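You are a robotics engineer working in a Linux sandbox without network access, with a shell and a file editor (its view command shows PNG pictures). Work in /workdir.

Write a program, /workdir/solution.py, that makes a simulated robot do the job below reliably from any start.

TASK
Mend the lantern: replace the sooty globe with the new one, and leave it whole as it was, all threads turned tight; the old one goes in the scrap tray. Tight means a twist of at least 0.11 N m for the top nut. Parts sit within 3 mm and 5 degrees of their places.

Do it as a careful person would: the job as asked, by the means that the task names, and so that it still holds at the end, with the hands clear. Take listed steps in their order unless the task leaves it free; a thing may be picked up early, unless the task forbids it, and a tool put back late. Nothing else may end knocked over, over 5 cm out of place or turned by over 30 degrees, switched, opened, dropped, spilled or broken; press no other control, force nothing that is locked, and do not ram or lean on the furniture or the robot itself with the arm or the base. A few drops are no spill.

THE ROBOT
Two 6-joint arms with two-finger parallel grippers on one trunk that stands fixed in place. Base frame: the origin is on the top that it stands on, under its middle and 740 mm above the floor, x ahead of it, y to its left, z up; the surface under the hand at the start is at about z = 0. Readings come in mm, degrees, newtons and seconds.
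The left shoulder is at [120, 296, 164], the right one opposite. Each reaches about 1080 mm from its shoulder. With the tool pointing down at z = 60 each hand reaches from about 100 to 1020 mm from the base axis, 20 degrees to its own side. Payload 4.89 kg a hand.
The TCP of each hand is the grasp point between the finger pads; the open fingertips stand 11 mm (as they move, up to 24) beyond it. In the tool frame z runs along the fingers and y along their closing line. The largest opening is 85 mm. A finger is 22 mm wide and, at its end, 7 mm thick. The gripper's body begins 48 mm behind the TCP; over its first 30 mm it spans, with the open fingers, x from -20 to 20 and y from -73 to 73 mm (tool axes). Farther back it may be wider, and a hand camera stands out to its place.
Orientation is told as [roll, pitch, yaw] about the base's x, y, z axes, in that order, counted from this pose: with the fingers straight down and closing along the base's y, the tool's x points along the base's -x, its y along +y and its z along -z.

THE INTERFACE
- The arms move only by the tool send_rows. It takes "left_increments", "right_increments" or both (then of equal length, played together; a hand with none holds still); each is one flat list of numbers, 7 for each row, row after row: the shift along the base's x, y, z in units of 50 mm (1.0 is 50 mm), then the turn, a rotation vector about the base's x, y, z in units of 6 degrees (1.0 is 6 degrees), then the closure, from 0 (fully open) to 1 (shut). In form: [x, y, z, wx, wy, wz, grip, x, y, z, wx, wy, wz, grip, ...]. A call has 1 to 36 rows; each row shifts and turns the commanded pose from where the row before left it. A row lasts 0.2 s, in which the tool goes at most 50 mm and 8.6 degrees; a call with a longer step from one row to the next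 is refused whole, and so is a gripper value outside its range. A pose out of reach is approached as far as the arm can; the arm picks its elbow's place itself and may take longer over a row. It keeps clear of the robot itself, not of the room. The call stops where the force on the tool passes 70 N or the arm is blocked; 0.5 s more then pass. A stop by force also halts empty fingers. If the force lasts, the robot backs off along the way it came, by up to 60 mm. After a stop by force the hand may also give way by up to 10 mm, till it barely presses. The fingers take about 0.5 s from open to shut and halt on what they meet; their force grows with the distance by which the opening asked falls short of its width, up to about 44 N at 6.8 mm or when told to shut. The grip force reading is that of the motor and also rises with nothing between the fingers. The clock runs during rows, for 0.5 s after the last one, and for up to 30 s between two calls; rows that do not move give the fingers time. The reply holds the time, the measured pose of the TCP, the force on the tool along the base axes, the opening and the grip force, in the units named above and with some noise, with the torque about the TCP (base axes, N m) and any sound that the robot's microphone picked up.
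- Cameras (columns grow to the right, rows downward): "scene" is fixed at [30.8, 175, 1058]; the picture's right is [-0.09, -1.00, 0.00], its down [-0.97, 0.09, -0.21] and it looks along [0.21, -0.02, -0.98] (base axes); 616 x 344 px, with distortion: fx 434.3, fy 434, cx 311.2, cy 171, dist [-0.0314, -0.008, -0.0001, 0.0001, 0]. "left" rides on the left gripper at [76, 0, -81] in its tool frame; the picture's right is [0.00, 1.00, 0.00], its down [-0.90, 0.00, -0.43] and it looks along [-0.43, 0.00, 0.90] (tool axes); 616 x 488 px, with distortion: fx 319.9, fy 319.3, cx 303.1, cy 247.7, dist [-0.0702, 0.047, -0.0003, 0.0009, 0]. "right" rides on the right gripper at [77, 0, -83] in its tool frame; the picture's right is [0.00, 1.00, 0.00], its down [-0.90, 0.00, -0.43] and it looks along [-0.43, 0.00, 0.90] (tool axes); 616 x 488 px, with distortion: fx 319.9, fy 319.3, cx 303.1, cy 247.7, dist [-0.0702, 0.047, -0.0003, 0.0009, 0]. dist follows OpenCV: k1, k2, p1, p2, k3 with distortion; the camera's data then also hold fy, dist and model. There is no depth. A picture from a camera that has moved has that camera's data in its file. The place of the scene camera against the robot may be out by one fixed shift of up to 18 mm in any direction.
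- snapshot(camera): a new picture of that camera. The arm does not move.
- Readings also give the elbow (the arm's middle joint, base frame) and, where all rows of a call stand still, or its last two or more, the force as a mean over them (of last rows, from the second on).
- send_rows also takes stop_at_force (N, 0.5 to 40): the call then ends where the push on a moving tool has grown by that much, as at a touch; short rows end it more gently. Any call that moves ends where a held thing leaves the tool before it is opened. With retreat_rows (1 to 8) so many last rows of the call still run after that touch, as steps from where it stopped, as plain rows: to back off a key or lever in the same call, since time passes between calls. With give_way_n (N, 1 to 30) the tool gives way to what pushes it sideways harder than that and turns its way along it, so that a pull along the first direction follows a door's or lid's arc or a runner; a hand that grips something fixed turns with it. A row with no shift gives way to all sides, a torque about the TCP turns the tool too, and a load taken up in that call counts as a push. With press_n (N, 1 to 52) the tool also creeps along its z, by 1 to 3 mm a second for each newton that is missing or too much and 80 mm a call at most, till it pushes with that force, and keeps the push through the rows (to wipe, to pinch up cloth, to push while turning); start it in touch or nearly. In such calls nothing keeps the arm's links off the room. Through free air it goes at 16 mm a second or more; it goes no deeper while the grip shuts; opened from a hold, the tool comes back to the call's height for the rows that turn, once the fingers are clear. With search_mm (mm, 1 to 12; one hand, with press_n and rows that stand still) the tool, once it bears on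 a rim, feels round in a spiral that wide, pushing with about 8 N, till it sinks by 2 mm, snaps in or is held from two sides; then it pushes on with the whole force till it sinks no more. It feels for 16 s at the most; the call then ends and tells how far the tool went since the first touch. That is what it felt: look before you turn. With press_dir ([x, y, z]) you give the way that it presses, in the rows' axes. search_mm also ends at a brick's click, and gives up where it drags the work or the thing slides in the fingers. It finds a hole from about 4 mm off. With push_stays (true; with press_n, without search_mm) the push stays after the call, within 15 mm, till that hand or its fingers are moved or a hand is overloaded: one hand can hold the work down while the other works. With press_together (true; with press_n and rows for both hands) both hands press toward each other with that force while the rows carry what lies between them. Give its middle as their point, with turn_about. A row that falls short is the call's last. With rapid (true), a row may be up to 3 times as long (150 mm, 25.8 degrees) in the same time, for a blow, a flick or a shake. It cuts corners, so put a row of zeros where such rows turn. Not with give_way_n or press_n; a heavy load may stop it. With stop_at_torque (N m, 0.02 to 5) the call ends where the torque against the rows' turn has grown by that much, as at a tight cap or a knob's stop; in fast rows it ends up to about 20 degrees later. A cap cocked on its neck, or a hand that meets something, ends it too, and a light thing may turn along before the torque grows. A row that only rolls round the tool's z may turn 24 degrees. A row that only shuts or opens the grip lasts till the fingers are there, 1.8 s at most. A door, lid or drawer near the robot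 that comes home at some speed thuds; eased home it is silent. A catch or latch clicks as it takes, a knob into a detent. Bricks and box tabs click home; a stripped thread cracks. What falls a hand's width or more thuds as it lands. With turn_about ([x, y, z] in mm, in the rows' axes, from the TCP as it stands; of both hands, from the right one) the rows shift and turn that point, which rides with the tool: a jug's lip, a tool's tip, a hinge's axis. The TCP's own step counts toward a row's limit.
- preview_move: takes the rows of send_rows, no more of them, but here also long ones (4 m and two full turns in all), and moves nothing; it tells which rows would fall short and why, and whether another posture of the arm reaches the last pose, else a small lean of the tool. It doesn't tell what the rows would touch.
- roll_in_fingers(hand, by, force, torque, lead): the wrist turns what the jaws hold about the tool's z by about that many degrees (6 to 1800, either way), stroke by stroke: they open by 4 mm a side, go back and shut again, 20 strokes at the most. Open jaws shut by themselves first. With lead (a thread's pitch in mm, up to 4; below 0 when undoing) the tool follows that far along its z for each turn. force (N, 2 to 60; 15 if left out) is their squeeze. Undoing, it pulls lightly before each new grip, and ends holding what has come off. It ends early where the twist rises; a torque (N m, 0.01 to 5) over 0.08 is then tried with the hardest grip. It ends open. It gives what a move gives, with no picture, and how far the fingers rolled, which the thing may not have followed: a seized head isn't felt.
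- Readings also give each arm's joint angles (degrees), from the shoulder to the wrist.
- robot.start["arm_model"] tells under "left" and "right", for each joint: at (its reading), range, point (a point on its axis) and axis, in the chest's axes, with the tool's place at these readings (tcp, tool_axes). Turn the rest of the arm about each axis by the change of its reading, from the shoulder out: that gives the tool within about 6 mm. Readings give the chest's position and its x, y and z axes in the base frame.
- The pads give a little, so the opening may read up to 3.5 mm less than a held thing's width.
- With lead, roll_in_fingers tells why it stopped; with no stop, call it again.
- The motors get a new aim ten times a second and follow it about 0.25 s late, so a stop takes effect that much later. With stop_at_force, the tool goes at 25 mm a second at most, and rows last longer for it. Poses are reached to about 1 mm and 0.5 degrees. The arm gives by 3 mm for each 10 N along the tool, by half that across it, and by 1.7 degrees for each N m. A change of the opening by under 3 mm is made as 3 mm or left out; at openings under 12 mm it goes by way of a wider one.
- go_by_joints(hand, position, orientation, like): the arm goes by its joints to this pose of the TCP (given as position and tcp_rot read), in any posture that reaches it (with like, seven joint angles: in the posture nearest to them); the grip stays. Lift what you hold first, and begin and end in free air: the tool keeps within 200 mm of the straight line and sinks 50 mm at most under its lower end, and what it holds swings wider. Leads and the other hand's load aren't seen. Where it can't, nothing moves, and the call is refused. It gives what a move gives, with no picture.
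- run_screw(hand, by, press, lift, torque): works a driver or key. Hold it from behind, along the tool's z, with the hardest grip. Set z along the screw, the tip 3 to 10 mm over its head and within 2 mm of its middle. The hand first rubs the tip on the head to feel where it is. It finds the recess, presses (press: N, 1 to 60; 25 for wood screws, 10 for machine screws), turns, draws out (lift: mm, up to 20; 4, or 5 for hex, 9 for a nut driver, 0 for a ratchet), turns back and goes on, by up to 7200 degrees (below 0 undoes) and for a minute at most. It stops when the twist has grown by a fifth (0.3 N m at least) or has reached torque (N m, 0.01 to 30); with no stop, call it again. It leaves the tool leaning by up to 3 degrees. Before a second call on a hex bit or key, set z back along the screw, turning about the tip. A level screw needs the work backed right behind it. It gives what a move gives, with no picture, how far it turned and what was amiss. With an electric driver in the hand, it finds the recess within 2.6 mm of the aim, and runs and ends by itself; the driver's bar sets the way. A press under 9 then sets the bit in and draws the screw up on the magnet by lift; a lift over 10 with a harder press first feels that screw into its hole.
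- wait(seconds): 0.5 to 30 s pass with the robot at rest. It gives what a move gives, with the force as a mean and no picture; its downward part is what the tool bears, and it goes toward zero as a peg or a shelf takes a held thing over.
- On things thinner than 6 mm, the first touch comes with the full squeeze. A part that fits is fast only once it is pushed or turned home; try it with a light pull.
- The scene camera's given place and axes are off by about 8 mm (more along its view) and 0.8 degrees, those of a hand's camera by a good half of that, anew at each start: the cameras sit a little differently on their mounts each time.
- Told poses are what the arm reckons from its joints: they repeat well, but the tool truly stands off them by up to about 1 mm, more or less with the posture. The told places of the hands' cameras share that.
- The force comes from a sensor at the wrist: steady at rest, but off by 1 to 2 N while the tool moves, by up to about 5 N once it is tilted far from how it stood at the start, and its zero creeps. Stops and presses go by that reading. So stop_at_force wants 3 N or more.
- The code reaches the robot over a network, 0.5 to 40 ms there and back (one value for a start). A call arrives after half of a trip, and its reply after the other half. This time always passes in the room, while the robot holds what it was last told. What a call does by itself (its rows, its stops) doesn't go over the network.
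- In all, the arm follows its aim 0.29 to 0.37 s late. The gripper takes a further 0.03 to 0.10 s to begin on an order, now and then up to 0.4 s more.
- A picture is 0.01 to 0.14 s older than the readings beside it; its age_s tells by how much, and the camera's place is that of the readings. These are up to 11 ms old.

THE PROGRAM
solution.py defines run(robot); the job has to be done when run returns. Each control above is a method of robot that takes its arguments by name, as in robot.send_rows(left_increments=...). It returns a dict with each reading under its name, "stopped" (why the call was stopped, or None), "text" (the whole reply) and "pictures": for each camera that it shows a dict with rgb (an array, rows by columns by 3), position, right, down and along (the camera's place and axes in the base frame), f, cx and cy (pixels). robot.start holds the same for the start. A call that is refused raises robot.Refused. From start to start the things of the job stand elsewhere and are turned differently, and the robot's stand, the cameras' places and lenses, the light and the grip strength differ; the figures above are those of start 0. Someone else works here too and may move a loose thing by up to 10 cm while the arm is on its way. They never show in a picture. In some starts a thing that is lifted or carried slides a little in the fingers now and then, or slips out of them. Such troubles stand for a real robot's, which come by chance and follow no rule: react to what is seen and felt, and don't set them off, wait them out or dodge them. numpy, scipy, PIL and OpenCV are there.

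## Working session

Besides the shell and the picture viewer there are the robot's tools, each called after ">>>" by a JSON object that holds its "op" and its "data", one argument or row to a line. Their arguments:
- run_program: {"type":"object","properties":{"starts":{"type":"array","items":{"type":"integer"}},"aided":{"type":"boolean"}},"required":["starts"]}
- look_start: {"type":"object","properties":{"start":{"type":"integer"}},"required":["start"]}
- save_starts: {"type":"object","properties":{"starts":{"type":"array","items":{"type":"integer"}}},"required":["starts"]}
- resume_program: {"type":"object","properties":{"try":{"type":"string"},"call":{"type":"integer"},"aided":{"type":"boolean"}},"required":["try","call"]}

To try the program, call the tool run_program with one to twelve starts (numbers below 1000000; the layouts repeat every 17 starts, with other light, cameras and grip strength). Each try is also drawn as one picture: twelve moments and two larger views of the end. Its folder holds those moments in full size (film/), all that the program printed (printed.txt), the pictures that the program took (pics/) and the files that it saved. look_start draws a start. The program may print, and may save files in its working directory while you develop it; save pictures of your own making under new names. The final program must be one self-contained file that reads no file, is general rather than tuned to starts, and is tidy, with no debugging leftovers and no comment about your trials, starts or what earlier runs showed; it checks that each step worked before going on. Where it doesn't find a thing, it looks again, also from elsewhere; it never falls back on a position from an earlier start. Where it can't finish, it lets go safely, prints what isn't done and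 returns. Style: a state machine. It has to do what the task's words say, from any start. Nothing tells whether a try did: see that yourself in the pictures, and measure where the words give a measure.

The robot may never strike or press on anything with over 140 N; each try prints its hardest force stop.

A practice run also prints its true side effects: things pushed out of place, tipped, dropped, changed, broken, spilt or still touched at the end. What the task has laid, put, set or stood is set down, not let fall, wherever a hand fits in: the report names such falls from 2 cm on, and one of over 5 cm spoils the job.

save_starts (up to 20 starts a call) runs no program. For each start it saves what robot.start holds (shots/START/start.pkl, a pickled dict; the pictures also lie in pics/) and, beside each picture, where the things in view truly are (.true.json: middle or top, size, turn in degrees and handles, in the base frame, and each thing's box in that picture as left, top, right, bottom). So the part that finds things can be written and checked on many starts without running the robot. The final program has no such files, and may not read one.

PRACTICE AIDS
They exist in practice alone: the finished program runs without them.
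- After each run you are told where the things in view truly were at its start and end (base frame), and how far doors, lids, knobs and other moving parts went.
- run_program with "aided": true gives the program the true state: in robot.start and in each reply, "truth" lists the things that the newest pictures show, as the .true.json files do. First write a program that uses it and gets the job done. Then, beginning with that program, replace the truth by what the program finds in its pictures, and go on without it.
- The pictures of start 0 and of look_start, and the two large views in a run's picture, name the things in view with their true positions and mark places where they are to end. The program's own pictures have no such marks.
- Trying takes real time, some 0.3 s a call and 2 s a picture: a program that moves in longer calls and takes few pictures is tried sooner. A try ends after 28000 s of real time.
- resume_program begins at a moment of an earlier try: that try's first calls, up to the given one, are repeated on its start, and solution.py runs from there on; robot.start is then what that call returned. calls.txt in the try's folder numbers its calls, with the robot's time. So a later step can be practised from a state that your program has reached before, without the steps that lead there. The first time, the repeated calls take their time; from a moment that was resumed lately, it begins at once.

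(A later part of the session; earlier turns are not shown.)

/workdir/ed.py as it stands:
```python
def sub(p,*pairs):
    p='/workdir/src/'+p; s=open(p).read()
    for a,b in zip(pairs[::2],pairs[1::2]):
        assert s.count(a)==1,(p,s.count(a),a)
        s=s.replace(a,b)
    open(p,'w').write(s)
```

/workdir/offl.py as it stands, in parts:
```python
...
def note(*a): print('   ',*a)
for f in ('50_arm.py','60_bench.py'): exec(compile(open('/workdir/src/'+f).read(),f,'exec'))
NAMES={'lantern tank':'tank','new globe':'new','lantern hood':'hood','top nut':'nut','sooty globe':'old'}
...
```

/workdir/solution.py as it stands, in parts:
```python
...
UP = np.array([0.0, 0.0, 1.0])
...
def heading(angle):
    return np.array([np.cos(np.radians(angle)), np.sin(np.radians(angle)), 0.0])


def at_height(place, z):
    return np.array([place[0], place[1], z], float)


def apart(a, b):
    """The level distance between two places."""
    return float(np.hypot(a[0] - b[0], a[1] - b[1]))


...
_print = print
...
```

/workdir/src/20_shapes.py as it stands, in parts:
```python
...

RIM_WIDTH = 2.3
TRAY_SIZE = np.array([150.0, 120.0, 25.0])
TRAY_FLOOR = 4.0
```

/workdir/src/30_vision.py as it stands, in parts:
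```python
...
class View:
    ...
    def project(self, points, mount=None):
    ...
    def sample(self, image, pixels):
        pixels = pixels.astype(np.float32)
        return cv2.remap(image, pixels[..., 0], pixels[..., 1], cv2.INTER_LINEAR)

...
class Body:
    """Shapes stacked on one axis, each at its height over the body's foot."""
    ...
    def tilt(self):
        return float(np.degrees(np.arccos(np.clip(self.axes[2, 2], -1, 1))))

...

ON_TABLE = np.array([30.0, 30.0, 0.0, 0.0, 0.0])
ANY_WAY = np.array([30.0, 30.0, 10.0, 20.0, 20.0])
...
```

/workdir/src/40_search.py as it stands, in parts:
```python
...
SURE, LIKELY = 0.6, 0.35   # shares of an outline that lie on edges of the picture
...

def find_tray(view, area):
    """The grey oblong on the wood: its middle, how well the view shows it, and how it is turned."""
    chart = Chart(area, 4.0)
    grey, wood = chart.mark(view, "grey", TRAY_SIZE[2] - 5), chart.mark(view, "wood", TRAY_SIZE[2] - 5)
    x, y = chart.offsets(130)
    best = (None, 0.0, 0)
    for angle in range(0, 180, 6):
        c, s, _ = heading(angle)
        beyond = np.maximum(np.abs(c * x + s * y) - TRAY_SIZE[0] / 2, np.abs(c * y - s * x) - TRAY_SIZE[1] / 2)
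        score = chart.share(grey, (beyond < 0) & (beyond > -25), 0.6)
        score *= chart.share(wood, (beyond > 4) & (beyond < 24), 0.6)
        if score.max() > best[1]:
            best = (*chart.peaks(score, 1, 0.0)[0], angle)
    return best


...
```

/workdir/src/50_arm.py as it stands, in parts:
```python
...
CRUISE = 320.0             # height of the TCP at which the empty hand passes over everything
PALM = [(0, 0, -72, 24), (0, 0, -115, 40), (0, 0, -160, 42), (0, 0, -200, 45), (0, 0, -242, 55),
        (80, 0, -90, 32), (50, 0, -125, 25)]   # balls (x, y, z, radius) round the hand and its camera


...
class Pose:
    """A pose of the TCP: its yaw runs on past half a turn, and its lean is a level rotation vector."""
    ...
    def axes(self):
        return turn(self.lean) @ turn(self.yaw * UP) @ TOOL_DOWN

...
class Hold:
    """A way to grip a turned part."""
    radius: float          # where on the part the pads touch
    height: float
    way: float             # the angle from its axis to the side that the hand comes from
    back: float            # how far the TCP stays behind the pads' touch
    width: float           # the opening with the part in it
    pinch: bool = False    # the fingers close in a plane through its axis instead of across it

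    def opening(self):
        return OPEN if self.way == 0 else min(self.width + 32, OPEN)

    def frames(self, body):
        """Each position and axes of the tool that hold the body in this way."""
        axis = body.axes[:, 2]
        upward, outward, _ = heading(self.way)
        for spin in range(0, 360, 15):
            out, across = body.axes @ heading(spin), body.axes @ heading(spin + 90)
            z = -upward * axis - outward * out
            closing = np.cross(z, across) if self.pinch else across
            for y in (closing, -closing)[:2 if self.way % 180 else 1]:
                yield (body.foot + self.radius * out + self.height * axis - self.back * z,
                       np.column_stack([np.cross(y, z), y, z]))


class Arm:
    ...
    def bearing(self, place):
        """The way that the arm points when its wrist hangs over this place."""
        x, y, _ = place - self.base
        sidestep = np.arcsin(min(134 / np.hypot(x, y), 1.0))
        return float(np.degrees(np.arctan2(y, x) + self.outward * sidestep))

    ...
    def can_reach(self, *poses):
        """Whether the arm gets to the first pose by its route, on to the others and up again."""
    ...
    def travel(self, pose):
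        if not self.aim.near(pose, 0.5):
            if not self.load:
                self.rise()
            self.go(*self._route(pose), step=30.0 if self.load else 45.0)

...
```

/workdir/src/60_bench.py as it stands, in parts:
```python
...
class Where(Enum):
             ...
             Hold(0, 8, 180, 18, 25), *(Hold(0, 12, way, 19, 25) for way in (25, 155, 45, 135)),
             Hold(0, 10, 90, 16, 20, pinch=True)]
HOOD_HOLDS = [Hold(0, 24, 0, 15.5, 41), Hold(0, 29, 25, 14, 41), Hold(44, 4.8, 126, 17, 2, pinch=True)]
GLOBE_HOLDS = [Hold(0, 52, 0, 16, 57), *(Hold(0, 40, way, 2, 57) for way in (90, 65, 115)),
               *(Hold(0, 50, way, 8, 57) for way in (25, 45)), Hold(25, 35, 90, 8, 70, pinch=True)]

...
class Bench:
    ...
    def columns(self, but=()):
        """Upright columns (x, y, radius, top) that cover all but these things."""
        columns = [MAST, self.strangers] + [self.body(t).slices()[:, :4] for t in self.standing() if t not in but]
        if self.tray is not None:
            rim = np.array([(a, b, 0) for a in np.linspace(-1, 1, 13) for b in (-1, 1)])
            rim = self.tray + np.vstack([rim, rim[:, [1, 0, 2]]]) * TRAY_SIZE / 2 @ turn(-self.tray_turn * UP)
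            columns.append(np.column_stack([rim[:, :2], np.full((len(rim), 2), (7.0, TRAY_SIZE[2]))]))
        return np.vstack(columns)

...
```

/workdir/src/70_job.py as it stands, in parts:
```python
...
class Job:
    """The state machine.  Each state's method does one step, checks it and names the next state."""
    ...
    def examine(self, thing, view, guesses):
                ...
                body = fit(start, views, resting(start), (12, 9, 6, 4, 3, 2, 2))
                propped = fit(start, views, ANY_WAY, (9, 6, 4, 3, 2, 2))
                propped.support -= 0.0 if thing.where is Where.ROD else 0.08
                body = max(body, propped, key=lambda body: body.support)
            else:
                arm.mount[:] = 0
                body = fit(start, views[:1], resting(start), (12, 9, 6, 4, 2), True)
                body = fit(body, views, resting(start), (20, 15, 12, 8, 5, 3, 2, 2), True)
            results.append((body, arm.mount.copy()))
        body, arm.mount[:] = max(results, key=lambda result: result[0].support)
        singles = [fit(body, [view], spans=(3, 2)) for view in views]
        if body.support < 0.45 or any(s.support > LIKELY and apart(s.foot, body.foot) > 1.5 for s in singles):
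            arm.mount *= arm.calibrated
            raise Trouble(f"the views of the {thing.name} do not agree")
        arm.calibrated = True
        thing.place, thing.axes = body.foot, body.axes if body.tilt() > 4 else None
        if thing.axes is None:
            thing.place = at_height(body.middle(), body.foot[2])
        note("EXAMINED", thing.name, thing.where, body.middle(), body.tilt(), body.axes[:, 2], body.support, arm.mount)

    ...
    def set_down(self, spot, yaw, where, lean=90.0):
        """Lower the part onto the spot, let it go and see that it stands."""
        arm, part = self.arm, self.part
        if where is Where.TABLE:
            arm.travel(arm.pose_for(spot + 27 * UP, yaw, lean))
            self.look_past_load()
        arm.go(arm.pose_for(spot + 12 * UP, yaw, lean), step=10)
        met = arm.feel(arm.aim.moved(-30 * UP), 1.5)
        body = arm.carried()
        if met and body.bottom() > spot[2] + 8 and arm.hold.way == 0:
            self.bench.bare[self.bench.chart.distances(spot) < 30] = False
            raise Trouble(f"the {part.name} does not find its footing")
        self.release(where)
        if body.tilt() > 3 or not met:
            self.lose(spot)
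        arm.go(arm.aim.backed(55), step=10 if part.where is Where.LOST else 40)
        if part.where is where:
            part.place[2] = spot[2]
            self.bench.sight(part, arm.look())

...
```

View /workdir/pics/m.png

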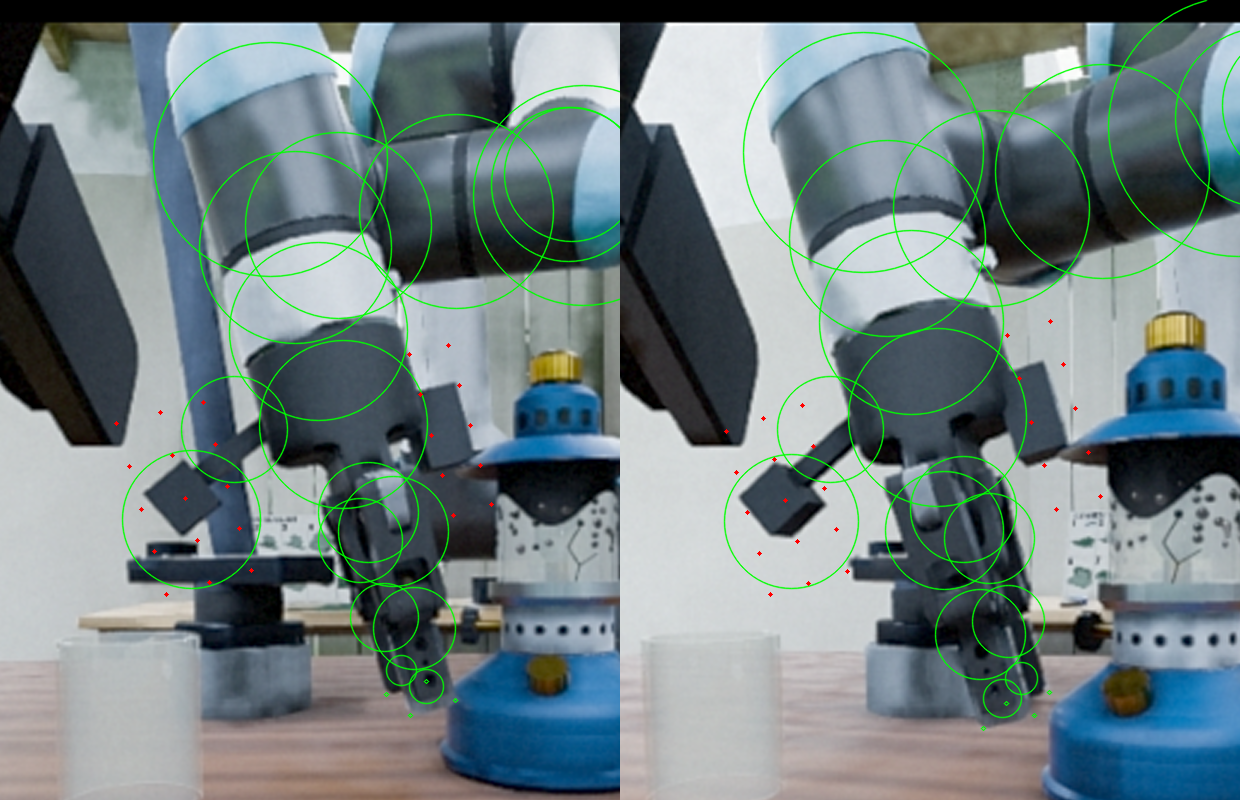

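```bash
cd /workdir && python - <<'EOF'
from ed import sub
sub('50_arm.py','''PALM = [(0, 0, -72, 24), (0, 0, -115, 40), (0, 0, -160, 42), (0, 0, -200, 45), (0, 0, -242, 55),
        (80, 0, -90, 32), (50, 0, -125, 25)]   # balls (x, y, z, radius) round the hand and its camera
''','''PALM = [                   # balls (x, y, z, radius) round the hand, its camera and its plug box
    (0, 0, -72, 24), (0, 0, -115, 40), (0, 0, -160, 42), (0, 0, -200, 45), (0, 0, -242, 55),
    (81, 0, -97, 28), (50, 0, -125, 25), (-47, 0, -93, 17), (-47, 0, -113, 17)]
''',
'''    pinch: bool = False    # the fingers close in a plane through its axis instead of across it
''','''    pinch: bool = False    # the fingers close in a plane through its axis instead of across it
    anyhow: bool = False   # they take it as if it stood upright, and let it turn between them
''',
'''        axis = body.axes[:, 2]
        upward, outward''','''        if self.anyhow:
            body = Body(body.stack, body.middle() - self.height * UP)
        axis = body.axes[:, 2]
        upward, outward''')
sub('60_bench.py','''             Hold(0, 10, 90, 16, 20, pinch=True)]''','''             Hold(0, 10, 90, 16, 20, pinch=True), *(Hold(0, 10, way, 16, 23, anyhow=True) for way in (0, 25, 40))]''',
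'''               *(Hold(0, 50, way, 8, 57) for way in (25, 45)), Hold(25, 35, 90, 8, 70, pinch=True)]''',
'''               *(Hold(0, 50, way, 8, 57) for way in (25, 45)), Hold(0, 58, 90, 2, 57), Hold(0, 12, 90, 2, 57),
               Hold(25, 35, 90, 8, 70, pinch=True)]''',
'''        if self.tray is not None:
            rim''','''        if self.tank.place is not None and self.tank not in but:
            columns.append([*self.tank.place[:2], *VALVE])
        if self.tray is not None:
            rim''')
sub('20_shapes.py','''RIM_WIDTH = 2.3
''','''RIM_WIDTH = 2.3
VALVE = (54.0, 78.0)   # radius and height within which the lantern's valve and filler cap stay
''')
sub('40_search.py','''def find_tray(view, area):''','''def wrong_way_up(body, views):
    """Whether the views belie this guess at a nut that rests on an end: only its underside has a hole."""
    if 30 < body.tilt() < 150:
        return False
    circle = np.array([heading(angle) for angle in range(0, 360, 30)]) @ body.axes.T
    end = body.foot + (19 if body.tilt() < 90 else 0) * body.axes[:, 2]
    middle, ring = (sum(view.sample(view.rgb * view.clear[..., None], view.project(end + radius * circle)[None]).sum()
                        for view in views) for radius in (1.2, 6.0))
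    return (middle < 0.62 * ring) != (body.tilt() > 90)


def find_tray(view, area):''')
sub('70_job.py','''            results.append((body, arm.mount.copy()))
''','''            if thing is bench.nut and wrong_way_up(body, views):
                body.support /= 2
            results.append((body, arm.mount.copy()))
''',
'''        if body.support < 0.45 or any(s.support > LIKELY and apart(s.foot, body.foot) > 1.5 for s in singles):
''','''        astray = any(single.support > LIKELY and apart(single.foot, body.foot) > 1.5 for single in singles)
        if astray or body.support < (0.45 if thing.where is Where.ROD else 0.55):
''',
'''        if body.tilt() > 3 or not met:
''','''        if self.unsure or arm.hold is not part.holds[0] or not met:
''')
sub('30_vision.py','''ON_TABLE = np''','''ON_TABLE = np''')
EOF
./build.sh && cat >> solution.py <<'EOF'

def run(robot):
    job = Job(robot); L, R = job.arms
    R.travel(R.home); L.travel(L.home)
    for b in (-110, -70, -30, 0, 40):
        row = ""
        for r in (130, 150, 170, 190, 210, 230):
            p = L.base + r * heading(b); row += f" | {r}:"
            for z, lean in ((27, 0), (110, 0), (245, 0), (320, 0), (27, 25), (27, 45)):
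                q = Pose(at_height(p, z), b + 180.0 if b < 0 else b - 180.0, lean * heading(b + 90)) if lean else Pose(at_height(p, z), L.bearing(p))
                if lean: q.yaw = b + 0.0
                row += "+" if L.can_reach(q) else "-"
        _print(b, row)
EOF
```

```text
1792 solution.py
```

>>> {"op": "run_program", "data": {
  "starts": [33],
  "aided": true
}}

```text
start 33: the program ran to its end; ended at 6 s after 182 calls; force stops 0; side effects: none; picture: runs/021_start33/film.png
truly, at the start (base frame, mm): lantern tank middle [249.0, -3.0, 97.0], turned -67.0 degrees; new globe middle [140.0, -173.0, 35.0], turned -132.0 degrees; lantern hood middle [249.0, -3.0, 165.0], turned -67.0 degrees; top nut middle [249.0, -3.0, 194.0], turned -67.0 degrees; scrap tray top [375.0, 332.0, 4.0], turned -135.0 degrees; lantern leaflet middle [670.0, 185.0, 133.0], turned -137.0 degrees; scrap tray middle [375.0, 332.0, 13.0], turned -135.0 degrees
truly, at the end (base frame, mm): lantern tank middle [249.0, -3.0, 97.0], turned -67.0 degrees; new globe middle [140.0, -173.0, 35.0], turned -132.0 degrees; lantern hood middle [249.0, -3.0, 165.0], turned -67.0 degrees; top nut middle [249.0, -3.0, 194.0], turned -67.0 degrees; scrap tray top [375.0, 332.0, 4.0], turned -135.0 degrees; scrap tray middle [375.0, 332.0, 13.0], turned -135.0 degrees
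-110  | 130:---+-+ | 150:--++++ | 170:--+++- | 190:--+++- | 210:--+++- | 230:-++++-
-70  | 130:-----+ | 150:--++++ | 170:--++++ | 190:--++++ | 210:--++++ | 230:-+++++
-30  | 130:-----+ | 150:--++++ | 170:--++++ | 190:--++++ | 210:--++++ | 230:-+++++
0  | 130:-----+ | 150:----++ | 170:----++ | 190:---+++ | 210:--++++ | 230:-+++++
40  | 130:-----+ | 150:--++++ | 170:--++++ | 190:--++++ | 210:--++++ | 230:-+++++
```

```bash
cd /workdir && wc -l src/* && cat build.sh buildx.sh && cat src/10_head.py src/20_shapes.py
```

```text
   58 src/10_head.py
   70 src/20_shapes.py
  285 src/30_vision.py
  129 src/40_search.py
  271 src/50_arm.py
  250 src/60_bench.py
  672 src/70_job.py
   57 src/90_dev.py
 1792 total
#!/bin/bash
cd /workdir
if [ "$1" = final ]; then cat src/[1-7]*.py | grep -v '^ *note(' > solution.py; else cat src/[1-9]*.py > solution.py; fi
python -c "import ast;ast.parse(open('solution.py').read())" && wc -l solution.py
#!/bin/bash
cd /workdir; ./build.sh; cat exp_drop.py >> solution.py; echo "$1" >> solution.py; python -c "import ast;ast.parse(open('solution.py').read())"
"""Mend the lantern: swap the sooty globe for the new one and put everything back tight.

The hand cameras find the parts by fitting their turned outlines to the pictures.  A state
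machine takes the lantern apart and builds it up again, checking each step by sight and by feel.
Lengths are in mm, angles in degrees, forces in N, twists in N m; places are in the base frame.
"""
import copy
from dataclasses import dataclass, field, replace
from enum import Enum, auto

import cv2
import numpy as np
from scipy.spatial.transform import Rotation

UP = np.array([0.0, 0.0, 1.0])
TOOL_DOWN = np.diag([-1.0, 1.0, -1.0])


class Trouble(Exception):
    """A step has not worked out."""


def turn(vector):
    """The matrix of a rotation vector in degrees."""
    return Rotation.from_rotvec(np.asarray(vector, float), degrees=True).as_matrix()


def turn_vector(matrix):
    return Rotation.from_matrix(matrix).as_rotvec(degrees=True)


def heading(angle):
    return np.array([np.cos(np.radians(angle)), np.sin(np.radians(angle)), 0.0])


def at_height(place, z):
    return np.array([place[0], place[1], z], float)


def apart(a, b):
    """The level distance between two places."""
    return float(np.hypot(a[0] - b[0], a[1] - b[1]))


def unit(v):
    return v / np.maximum(np.linalg.norm(v, axis=-1, keepdims=True), 1e-9)


def length(v):
    return float(np.linalg.norm(v))


def swing(a, b):
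    """The least rotation that takes direction a to direction b, as a vector in degrees."""
    normal = np.cross(a, b)
    return unit(normal) * np.degrees(np.arctan2(length(normal), np.dot(a, b)))


# ---------------------------------------------------------------------------------------------
# The shapes of the things

@dataclass
class Shape:
    """A turned part with its foot at the origin and its axis along z."""
    profile: list                                # (radius, height), from the foot up
    rings: list = field(default_factory=list)    # (radius, height, kind of edge)
    walls: list = field(default_factory=list)    # (radius, from height, to height, kind of edge)
    signs: list = field(default_factory=list)    # (mark, height, inner radius, outer radius, weight)

    def __post_init__(self):
        discs = [self.profile[0]]
        for a, b in zip(self.profile, self.profile[1:]):
            discs.extend(np.linspace(a, b, int(abs(b[1] - a[1]) // 3) + 2)[1:])
        self.discs = np.array(discs, float)
        self.radius, self.height = self.discs.max(axis=0)


TANK = Shape(
    profile=[(58, 4.5), (58, 6.5), (54.3, 9), (54.3, 33.5), (51, 38), (27, 55), (27, 77), (33, 81), (34.2, 90),
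             (5, 90.1), (5, 97), (11, 107), (11, 124), (3, 136), (3, 192), (2, 194)],
    rings=[(58, 4.5, "blue"), (58, 6.5, "blue"), (54.3, 33.5, "blue"), (34.2, 89.8, "unblue")],
    walls=[(54.3, 10, 30, "blue"), (3, 185, 192, "gold")],
    signs=[("blue", 31, 36, 50, 1.0), ("wood", 0, 68, 80, 0.7)])
COLLAR = Shape(profile=[point for point in TANK.profile if point[1] > 60])
GLOBE = Shape(
    profile=[(29.3, 0), (29.3, 70)],
    rings=[(27.5, 70, "rim"), (29.3, 0.9, "glass")],
    walls=[(29.3, 5, 55, "glass")],
    signs=[("ridge", 70, 26.3, 29.5, 1.0)])
SOOTY_GLOBE = Shape(profile=GLOBE.profile, rings=[(27.5, 70, "rim")], signs=GLOBE.signs)
HOOD = Shape(
    profile=[(49.8, 0), (49.8, 1), (33, 13), (20.5, 14), (20.5, 34), (16.3, 39)],
    rings=[(49.8, 0.8, "blue"), (16, 39.7, "crease"), (3.2, 39.8, "hole")],
    signs=[("blue", 4, 24, 48, 1.0), ("wood", 0, 57, 67, 0.7)])
NUT = Shape(
    profile=[(7.5, 0), (7.5, 3), (11.8, 3.1), (12.4, 5), (12.4, 15), (9, 17.7), (4, 19.6), (0, 20)],
    rings=[(12.4, 15, "gleam"), (11.8, 3.1, "gold")],
    walls=[(12.4, 5, 14, "gold")],
    signs=[("gold", 17, 0, 9, 1.0), ("wood", 0, 26, 40, 1.0)])

# The same parts as they show when they have fallen over.
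FALLEN_GLOBE = Shape(
    profile=GLOBE.profile,
    rings=[(29.3, 0.9, "glass"), (29.3, 70, "glass")],
    walls=[(29.3, 4, 35, "glass"), (29.3, 39, 67, "glass")],
    signs=[("grey", 30, 0, 24, 1.0), ("wood", 0, 62, 74, 0.5)])
FALLEN_SOOTY_GLOBE = Shape(
    profile=GLOBE.profile,
    rings=[(29.3, 0.9, "grey"), (29.3, 70, "grey")],
    walls=[(29.3, 4, 35, "grey"), (29.3, 39, 67, "grey")],
    signs=FALLEN_GLOBE.signs)
FALLEN_HOOD = Shape(
    profile=HOOD.profile,
    rings=[(49.8, 0.8, "blue"), (20.5, 34, "blue"), (16.3, 39, "blue")],
    signs=[("blue", 25, 0, 28, 1.0), ("wood", 0, 66, 78, 0.5)])
FALLEN_NUT = Shape(
    profile=NUT.profile,
    rings=[(7.5, 0, "gold"), (11.8, 3.1, "gold"), (12.4, 15, "gold"), (9, 17.7, "gold"), (4, 19.6, "gold"),
           (3, -0.1, "hole")],
    walls=NUT.walls,
    signs=[("gold", 12, 0, 8, 1.0), ("wood", 0, 26, 40, 0.5)])

RIM_WIDTH = 2.3
VALVE = (54.0, 78.0)   # radius and height within which the lantern's valve and filler cap stay
TRAY_SIZE = np.array([150.0, 120.0, 25.0])
TRAY_FLOOR = 4.0
```

```bash
cd /workdir && cat src/30_vision.py src/40_search.py
```

```text
# ---------------------------------------------------------------------------------------------
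# Pictures

def fingertip(gap):
    """How far the fingertips stand beyond the TCP at this opening."""
    return float(np.interp(gap, [0, 25, 41, 58, 70, 85], [24.4, 24.3, 22.7, 19.6, 16.4, 11.0]))


class View:
    """A picture with its camera's place, which `mount` (shift and turn in its own axes) corrects."""

    def __init__(self, picture, mount, tool):
        self.picture, self.mount, self.tool = picture, mount, tool
        axes = np.array([picture["right"], picture["down"], picture["along"]], float).T
        self.axes = Rotation.from_matrix(axes).as_matrix()
        self.rgb = cv2.GaussianBlur(np.asarray(picture["rgb"], np.float32), (0, 0), 0.6)
        self.clear = self._beside_fingers()
        self.rgb *= self._white_balance()

    def camera(self, mount=None):
        mount = self.mount if mount is None else mount
        return self.picture["position"] + self.axes @ mount[:3], self.axes @ turn(mount[3:])

    def project(self, points, mount=None):
        eye, axes = self.camera(mount)
        local = (points - eye) @ axes
        depth = np.maximum(local[..., 2], 1e-3)
        x, y = np.clip(local[..., 0] / depth, -2, 2), np.clip(local[..., 1] / depth, -2, 2)
        p = self.picture
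        k1, k2, p1, p2, k3 = p.get("dist", (0, 0, 0, 0, 0))
        r2 = x * x + y * y
        gain = 1 + r2 * (k1 + r2 * (k2 + r2 * k3))
        column = p["f"] * (x * gain + 2 * p1 * x * y + p2 * (r2 + 2 * x * x)) + p["cx"]
        row = p.get("fy", p["f"]) * (y * gain + p1 * (r2 + 2 * y * y) + 2 * p2 * x * y) + p["cy"]
        return np.stack([column, row], axis=-1)

    def sample(self, image, pixels):
        pixels = pixels.astype(np.float32)
        return cv2.remap(image, pixels[..., 0], pixels[..., 1], cv2.INTER_LINEAR)

    def without(self, bodies):
        """The same view, blind where these bodies stand."""
        view = copy.copy(self)
        view.clear = self.clear.copy()
        circle = np.array([heading(angle) for angle in range(0, 360, 15)])
        for body in bodies:
            for shape, z in body.stack:
                local = np.vstack([(radius + 2.5) * circle + (z + height) * UP for radius, height in shape.profile])
                pixels = self.project(body.foot + local @ body.axes.T).round().astype(np.int32)
                cv2.fillConvexPoly(view.clear, cv2.convexHull(pixels), 0)
        return view

    def _beside_fingers(self):
        """1 where the picture shows the room, 0 on the hand's own fingers and at its border."""
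        clear = np.zeros(self.rgb.shape[:2], np.uint8)
        clear[3:-3, 3:-3] = 1
        position, axes, gap = self.tool
        tip, inner = fingertip(gap) + 1, gap / 2 - 0.5
        boxes = [((-12, 12), (inner, inner + 9), (tip - 40, tip)),
                 ((-12, 12), (inner + 2, inner + 20), (tip - 55, tip - 17)),
                 ((-21, 21), (inner + 2, inner + 42), (-60, tip - 42)),
                 ((-40, 21), (0, 76), (-60, -46))]
        for xs, ys, zs in boxes:
            for side in (-1, 1):
                corners = np.array([(x, side * y, z) for x in xs for y in ys for z in zs])
                pixels = self.project(position + corners @ axes.T).round().astype(np.int32)
                cv2.fillConvexPoly(clear, cv2.convexHull(pixels), 0)
        return clear.astype(np.float32)

    def _white_balance(self):
        """Gains that give the wooden top the same colour under any light."""
        pixels = self.rgb[self.clear > 0][::7]
        red, green, blue = pixels.T
        wood = pixels[(red > 1.18 * green) & (red > 1.25 * blue) & (blue > 0.5 * green) & (red > 40)]
        if len(wood) < 500:
            return np.ones(3, np.float32)
        return (WOOD_COLOUR / np.median(wood, axis=0)).astype(np.float32)


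WOOD_COLOUR = np.array([140.0, 96.0, 78.0])


def blueness(rgb):
    return (rgb[..., 2] - rgb[..., 0]) / (rgb[..., 2] + rgb[..., 0] + 12)


def goldness(rgb):
    return (rgb[..., 1] - rgb[..., 2]) / (rgb[..., 1] + rgb[..., 2] + 16)


def woodness(rgb):
    red, green, blue = rgb[..., 0], rgb[..., 1], rgb[..., 2]
    return (red > 1.17 * green) & (red > 1.28 * blue) & (goldness(rgb) < 0.25) & (red > 35)


# ---------------------------------------------------------------------------------------------
# Fitting outlines

@dataclass
class Body:
    """Shapes stacked on one axis, each at its height over the body's foot."""
    stack: list
    foot: np.ndarray
    axes: np.ndarray = field(default_factory=lambda: np.eye(3))
    support: float = 0.0

    def moved(self, change):
        """The body shifted by change[:3] and leaned by change[3:5] about its foot."""
        return Body(self.stack, self.foot + change[:3], self.axes @ turn([change[3], change[4], 0.0]))

    def tilt(self):
        return float(np.degrees(np.arccos(np.clip(self.axes[2, 2], -1, 1))))

    def middle(self):
        return self.foot + self.stack[0][0].height / 2 * self.axes[:, 2]

    def slices(self):
        """Upright columns (x, y, radius, top, bottom) that cover it slice by slice."""
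        radii, heights = np.vstack([shape.discs + [0, z] for shape, z in self.stack]).T
        x, y, z = (self.foot + heights[:, None] * self.axes[:, 2]).T
        rise = radii * length(self.axes[:2, 2])
        return np.column_stack([x, y, radii, z + rise, z - rise])

    def top(self):
        return float(self.slices()[:, 3].max())

    def bottom(self):
        return float(self.slices()[:, 4].min())

    def spot(self):
        """The place under its middle, level with its lowest point."""
        return at_height(self.middle(), self.bottom())

    def blocks(self, eye, points, stack, beyond=False):
        """Which sight lines meet these of its shapes before their point (or also beyond it)."""
        start, way = (eye - self.foot) @ self.axes, (points - eye) @ self.axes
        climb = np.where(np.abs(way[:, 2:]) < 1e-6, 1e-6, way[:, 2:])
        nearest = -way[:, :2] @ start[:2, None] / (1e-9 + (way[:, :2] ** 2).sum(axis=1, keepdims=True))
        blocked = np.zeros(len(points), bool)
        for shape, z in stack:
            radii, heights = (shape.discs + [0, z]).T
            share = np.hstack([(heights - start[2]) / climb, nearest])
            limit = np.hstack([np.tile(radii, (len(points), 1)),
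                               np.interp(start[2] + nearest * climb, heights, radii, 0, 0)])
            inside = np.hypot(start[0] + share * way[:, :1], start[1] + share * way[:, 1:2]) < limit
            blocked |= (inside & (share > 0) & (beyond | (share < 0.995))).any(axis=1)
        return blocked


SILHOUETTES = ("blue", "gold", "glass", "grey")   # kinds of edge that have the room behind them


def outline(body, view):
    """The body's edges that the view should show: (kind, points in its axes, pixels, normals, scale)."""
    eye, frame = view.camera()[0], body.axes
    local_eye = (eye - body.foot) @ frame
    edges = []
    for shape, z in body.stack:
        curves = []
        for radius, height, kind in shape.rings:
            angles = np.linspace(0, 2 * np.pi, int(20 + 1.4 * radius), endpoint=False)
            out = np.stack([np.cos(angles), np.sin(angles), 0 * angles], axis=1)
            curves.append((kind, radius * out + (z + height) * UP, out, np.cross(UP, out)))
        for radius, low, high, kind in shape.walls:
            distance = np.hypot(*local_eye[:2])
            if distance > radius + 15:
                bearing = np.degrees(np.arctan2(local_eye[1], local_eye[0]))
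                spread = np.degrees(np.arccos(radius / distance))
                out = np.repeat([heading(bearing - spread), heading(bearing + spread)], 8, axis=0)
                heights = z + np.tile(np.linspace(low, high, 8), 2)
                curves.append((kind, radius * out + heights[:, None] * UP, out, np.tile(UP, (16, 1))))
        for kind, local, out, along in curves:
            points, out, along = body.foot + local @ frame.T, out @ frame.T, along @ frame.T
            sight = unit(points - eye)
            across = unit(np.cross(along, sight))
            across *= np.sign((across * out).sum(axis=1, keepdims=True))
            pixels = view.project(points)
            tangents = unit(view.project(points + along) - pixels)
            normals = np.stack([tangents[:, 1], -tangents[:, 0]], axis=1)
            scale = ((view.project(points + out) - pixels) * normals).sum(axis=1)
            normals *= np.sign(scale)[:, None]
            beside = points + 0.35 * across
            others = [part for part in body.stack if part[0] is not shape]
            hidden = body.blocks(eye, beside, others, beyond=kind == "blue")
            if kind == "unblue":
                hidden |= body.blocks(eye, beside, [(COLLAR, z)], beyond=True)
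            else:
                hidden |= body.blocks(eye, beside, [(shape, z)], beyond=kind in SILHOUETTES)
            hidden |= view.sample(view.clear, pixels[None])[0] < 1
            if not hidden.all():
                keep = ~hidden
                edges.append((kind, local[keep], pixels[keep], normals[keep], np.abs(scale[keep])))
    return edges


def find_edges(view, kind, pixels, normals, scale, span):
    """The offset along each normal, within span pixels, of an edge of this kind; NaN for none."""
    offsets = np.arange(-span - 1, span + 1.01, 0.5)
    tangents = np.stack([-normals[:, 1], normals[:, 0]], axis=1)

    def colours(shift):
        line = pixels[:, None] + (offsets + np.reshape(shift, (-1, 1)))[..., None] * normals[:, None]
        return sum(view.sample(view.rgb, line + side * tangents[:, None]) for side in (-1, 0, 1)) / 3

    if kind == "rim":
        half = np.maximum(RIM_WIDTH * scale / 2, 1.0)
        rise = (colours(-half + 0.7) - colours(-half - 0.7))[..., 1:].mean(axis=-1)
        fall = (colours(half - 0.7) - colours(half + 0.7))[..., 1:].mean(axis=-1)
        strength = np.sqrt(np.maximum(rise, 0) * np.maximum(fall, 0))
    else:
        drop, inner, outer = colours(-0.7) - colours(0.7), colours(-2.0), colours(2.0)
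        if kind == "blue":
            strength = (drop[..., 2] - drop[..., 0]) * ((blueness(inner) > 0.1) & (blueness(outer) < 0.1))
        elif kind == "unblue":
            strength = (drop[..., 0] - drop[..., 2]) * ((blueness(inner) < 0.2) & (blueness(outer) > 0.25))
        elif kind == "gold":
            contrast = (goldness(inner) > 0.2) & (goldness(outer) < np.minimum(0.22, goldness(inner) - 0.1))
            strength = np.linalg.norm(drop, axis=-1) * contrast
        elif kind == "gleam":
            strength = (drop[..., 1] - 0.6 * drop[..., 2]) * (goldness(inner) > 0.2)
        elif kind == "glass":
            strength = drop[..., 2] * (blueness(inner) > blueness(outer) + 0.03)
        elif kind == "grey":
            strength = np.linalg.norm(drop, axis=-1) * (np.abs(blueness(inner)) < 0.2)
        elif kind == "hole":
            strength = np.linalg.norm(drop, axis=-1) * (inner.max(axis=-1) < 0.5 * outer.max(axis=-1))
        else:
            strength = np.linalg.norm(drop, axis=-1) * ((blueness(inner) > 0.1) & (blueness(outer) > 0.1))
    weight = np.exp(-0.5 * (offsets / (1.2 * span)) ** 2)
    best = 1 + (strength * weight)[:, 1:-1].argmax(axis=1)
    before, peak, after = (strength[np.arange(len(best)), best + i] for i in (-1, 0, 1))
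    fine = np.clip(0.5 * (before - after) / np.minimum(before - 2 * peak + after, -1e-6), -1, 1)
    return np.where(peak > 3.0, offsets[best] + 0.5 * fine, np.nan)


ON_TABLE = np.array([30.0, 30.0, 0.0, 0.0, 0.0])
ANY_WAY = np.array([30.0, 30.0, 10.0, 20.0, 20.0])
MOUNT_DOUBT = np.array([4.0, 4.0, 10.0, 0.5, 0.5, 0.5])


def fit(body, views, doubt=ON_TABLE, spans=(9, 5, 3, 2), calibrate=False):
    """The body moved to where its outline lies on the views' edges, with the share that does.

    doubt tells how far its foot (x, y, z) and lean may be off.  With calibrate, the mount that
    the views share is corrected as well.
    """
    doubt = np.concatenate([doubt, MOUNT_DOUBT if calibrate else np.zeros(6)])
    free = np.flatnonzero(doubt)
    change = np.zeros(11)
    change[5:] = views[0].mount if calibrate else 0
    misses, expected = np.zeros(0), 0
    for span in spans:
        matches, expected = [], 0
        for view in views:
            for kind, local, pixels, normals, scale in outline(body.moved(change), view):
                offsets = find_edges(view, kind, pixels, normals, scale, span)
                ok = np.isfinite(offsets)
                expected += len(ok)
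                matches.append((view, local[ok], pixels[ok] + offsets[ok, None] * normals[ok], normals[ok]))
        if sum(len(match[1]) for match in matches) < 8:
            return replace(body, support=0.0)

        def residuals(x):
            frame = body.axes @ turn([x[3], x[4], 0.0])
            mount = x[5:] if calibrate else None
            return np.concatenate([
                ((view.project(body.foot + x[:3] + local @ frame.T, mount) - found) * normals).sum(axis=1)
                for view, local, found, normals in matches])

        misses = residuals(change)
        slopes = np.stack([(residuals(change + 0.01 * np.eye(11)[i]) - misses) / 0.01 for i in free], axis=1)
        step = np.zeros(len(free))
        for width in (span, span / 2, span / 3, span / 4, span / 4):
            weights = 1 / (1 + ((misses + slopes @ step) / width) ** 2)
            normal = slopes.T @ (slopes * weights[:, None]) + np.diag(doubt[free] ** -2.0)
            step = -np.linalg.solve(normal, slopes.T @ (misses * weights) + change[free] / doubt[free] ** 2)
        change[free] += step
        misses = misses + slopes @ step
        if calibrate:
            views[0].mount[:] = change[5:]
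    found = body.moved(change)
    found.support = float((np.abs(misses) < 1.0).sum() / max(expected, 20))
    return found


# ---------------------------------------------------------------------------------------------
# Searching

SURE, LIKELY = 0.6, 0.35   # shares of an outline that lie on edges of the picture
WORK_AREA = (np.array([-100.0, -520.0]), np.array([700.0, 760.0]))


def area_round(place, reach):
    return place[:2] - reach, place[:2] + reach


class Chart:
    """A level grid over an area, on which views are laid out as seen from above."""

    def __init__(self, area, cell):
        self.cell = cell
        x, y = (np.arange(low, high, cell) for low, high in zip(*area))
        self.places = np.stack([*np.meshgrid(x, y, indexing="ij"), np.zeros((len(x), len(y)))], axis=-1)

    def mark(self, view, name, z):
        """How strongly each cell at height z shows the mark (0 to 1), and whether it is in view."""
        pixels = view.project(self.places + z * UP)
        rgb, seen = view.sample(view.rgb, pixels), view.sample(view.clear, pixels)
        if name == "ridge":
            light = rgb[..., 1:].mean(axis=-1)
            shown = np.clip((light - cv2.medianBlur(light.clip(0, 255).astype(np.uint8), 7)) / 15, 0, 1)
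        else:
            shown = {"blue": lambda: blueness(rgb) > 0.2, "gold": lambda: goldness(rgb) > 0.25,
                     "wood": lambda: woodness(rgb),
                     "grey": lambda: (np.abs(blueness(rgb) - 0.02) < 0.15) & (rgb[..., 1] > 30)}[name]()
        return shown * seen, seen

    def offsets(self, reach):
        steps = self.cell * np.arange(-int(reach / self.cell), int(reach / self.cell) + 1)
        return np.meshgrid(steps, steps, indexing="ij")

    @staticmethod
    def share(marked, patch, least_seen=0.5):
        """For each cell, the marked share of the patch round it; 0 where too little is in view."""
        patch = patch.astype(np.float32) / patch.sum()
        shown, seen = (cv2.filter2D(m.astype(np.float32), -1, patch, borderType=cv2.BORDER_CONSTANT)
                       for m in marked)
        return np.clip(shown / np.maximum(seen, least_seen), 0, 1)

    def peaks(self, score, count, least, spacing=25):
        """The best cells as (place, score), each some way from the others."""
        score, found = score.copy(), []
        while len(found) < count and score.max() > least:
            place = self.places[np.unravel_index(score.argmax(), score.shape)]
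            found.append((place, float(score.max())))
            score[self.distances(place) < spacing] = 0
        return found

    def distances(self, place):
        return np.linalg.norm(self.places[..., :2] - place[:2], axis=-1)


def candidates(view, stack, area, z=0.0):
    """The likeliest (place, score) in the area for these stacked shapes, standing at height z."""
    chart, found = Chart(area, 2.0), []
    for shape, level in stack:
        score = 1.0
        for name, height, inner, outer, weight in shape.signs:
            radius = np.hypot(*chart.offsets(outer))
            ring = (radius >= inner) & (radius <= outer)
            share = chart.share(chart.mark(view, name, z + level + height), ring, 0.7)
            score = score * (0.15 + 0.85 * share) ** weight
        found += [(at_height(place, z), value) for place, value in chart.peaks(score, 3, 0.35)]
    return found


def resting(body):
    """The doubt of a body that rests on a level top: it may be anywhere and, if it lies, turned any way."""
    return ON_TABLE + [0, 0, 0, 20 if 1 < body.tilt() < 179 else 0, 0]


def try_guesses(guesses, view):
    """Those guesses whose outline the view bears out, each moved to fit; the best first."""
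    fits = [(fit(guess, [view], resting(guess) + [0, 0, 6, 0, 0], (12, 9, 6, 4, 3, 2)), guess) for guess in guesses]
    found = [replace(body, foot=at_height(body.foot, guess.foot[2])) for body, guess in fits if body.support > LIKELY]
    return sorted(found, key=lambda body: -body.support)


def wrong_way_up(body, views):
    """Whether the views belie this guess at a nut that rests on an end: only its underside has a hole."""
    if 30 < body.tilt() < 150:
        return False
    circle = np.array([heading(angle) for angle in range(0, 360, 30)]) @ body.axes.T
    end = body.foot + (19 if body.tilt() < 90 else 0) * body.axes[:, 2]
    middle, ring = (sum(view.sample(view.rgb * view.clear[..., None], view.project(end + radius * circle)[None]).sum()
                        for view in views) for radius in (1.2, 6.0))
    return (middle < 0.62 * ring) != (body.tilt() > 90)


def find_tray(view, area):
    """The grey oblong on the wood: its middle, how well the view shows it, and how it is turned."""
    chart = Chart(area, 4.0)
    grey, wood = chart.mark(view, "grey", TRAY_SIZE[2] - 5), chart.mark(view, "wood", TRAY_SIZE[2] - 5)
    x, y = chart.offsets(130)
    best = (None, 0.0, 0)
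    for angle in range(0, 180, 6):
        c, s, _ = heading(angle)
        beyond = np.maximum(np.abs(c * x + s * y) - TRAY_SIZE[0] / 2, np.abs(c * y - s * x) - TRAY_SIZE[1] / 2)
        score = chart.share(grey, (beyond < 0) & (beyond > -25), 0.6)
        score *= chart.share(wood, (beyond > 4) & (beyond < 24), 0.6)
        if score.max() > best[1]:
            best = (*chart.peaks(score, 1, 0.0)[0], angle)
    return best


def gather(sightings):
    """The places on which (place, weight) sightings agree, with their summed weights, heaviest first."""
    found = []
    while sightings:
        groups = [[s for s in sightings if apart(s[0], centre[0]) < 25] for centre in sightings]
        places, weights = zip(*max(groups, key=lambda group: sum(weight for _, weight in group)))
        found.append((np.average(places, axis=0, weights=weights), sum(weights)))
        sightings = [s for s in sightings if not any(s[0] is place for place in places)]
    return found


def bare_wood(views, chart):
    """The cells in which some view shows the bare top."""
    bare = np.zeros(chart.places.shape[:2], bool)
    for view in views:
        bare |= cv2.erode(chart.mark(view, "wood", 0)[0], np.ones((2, 2), np.uint8)) > 0.9
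    return bare
```

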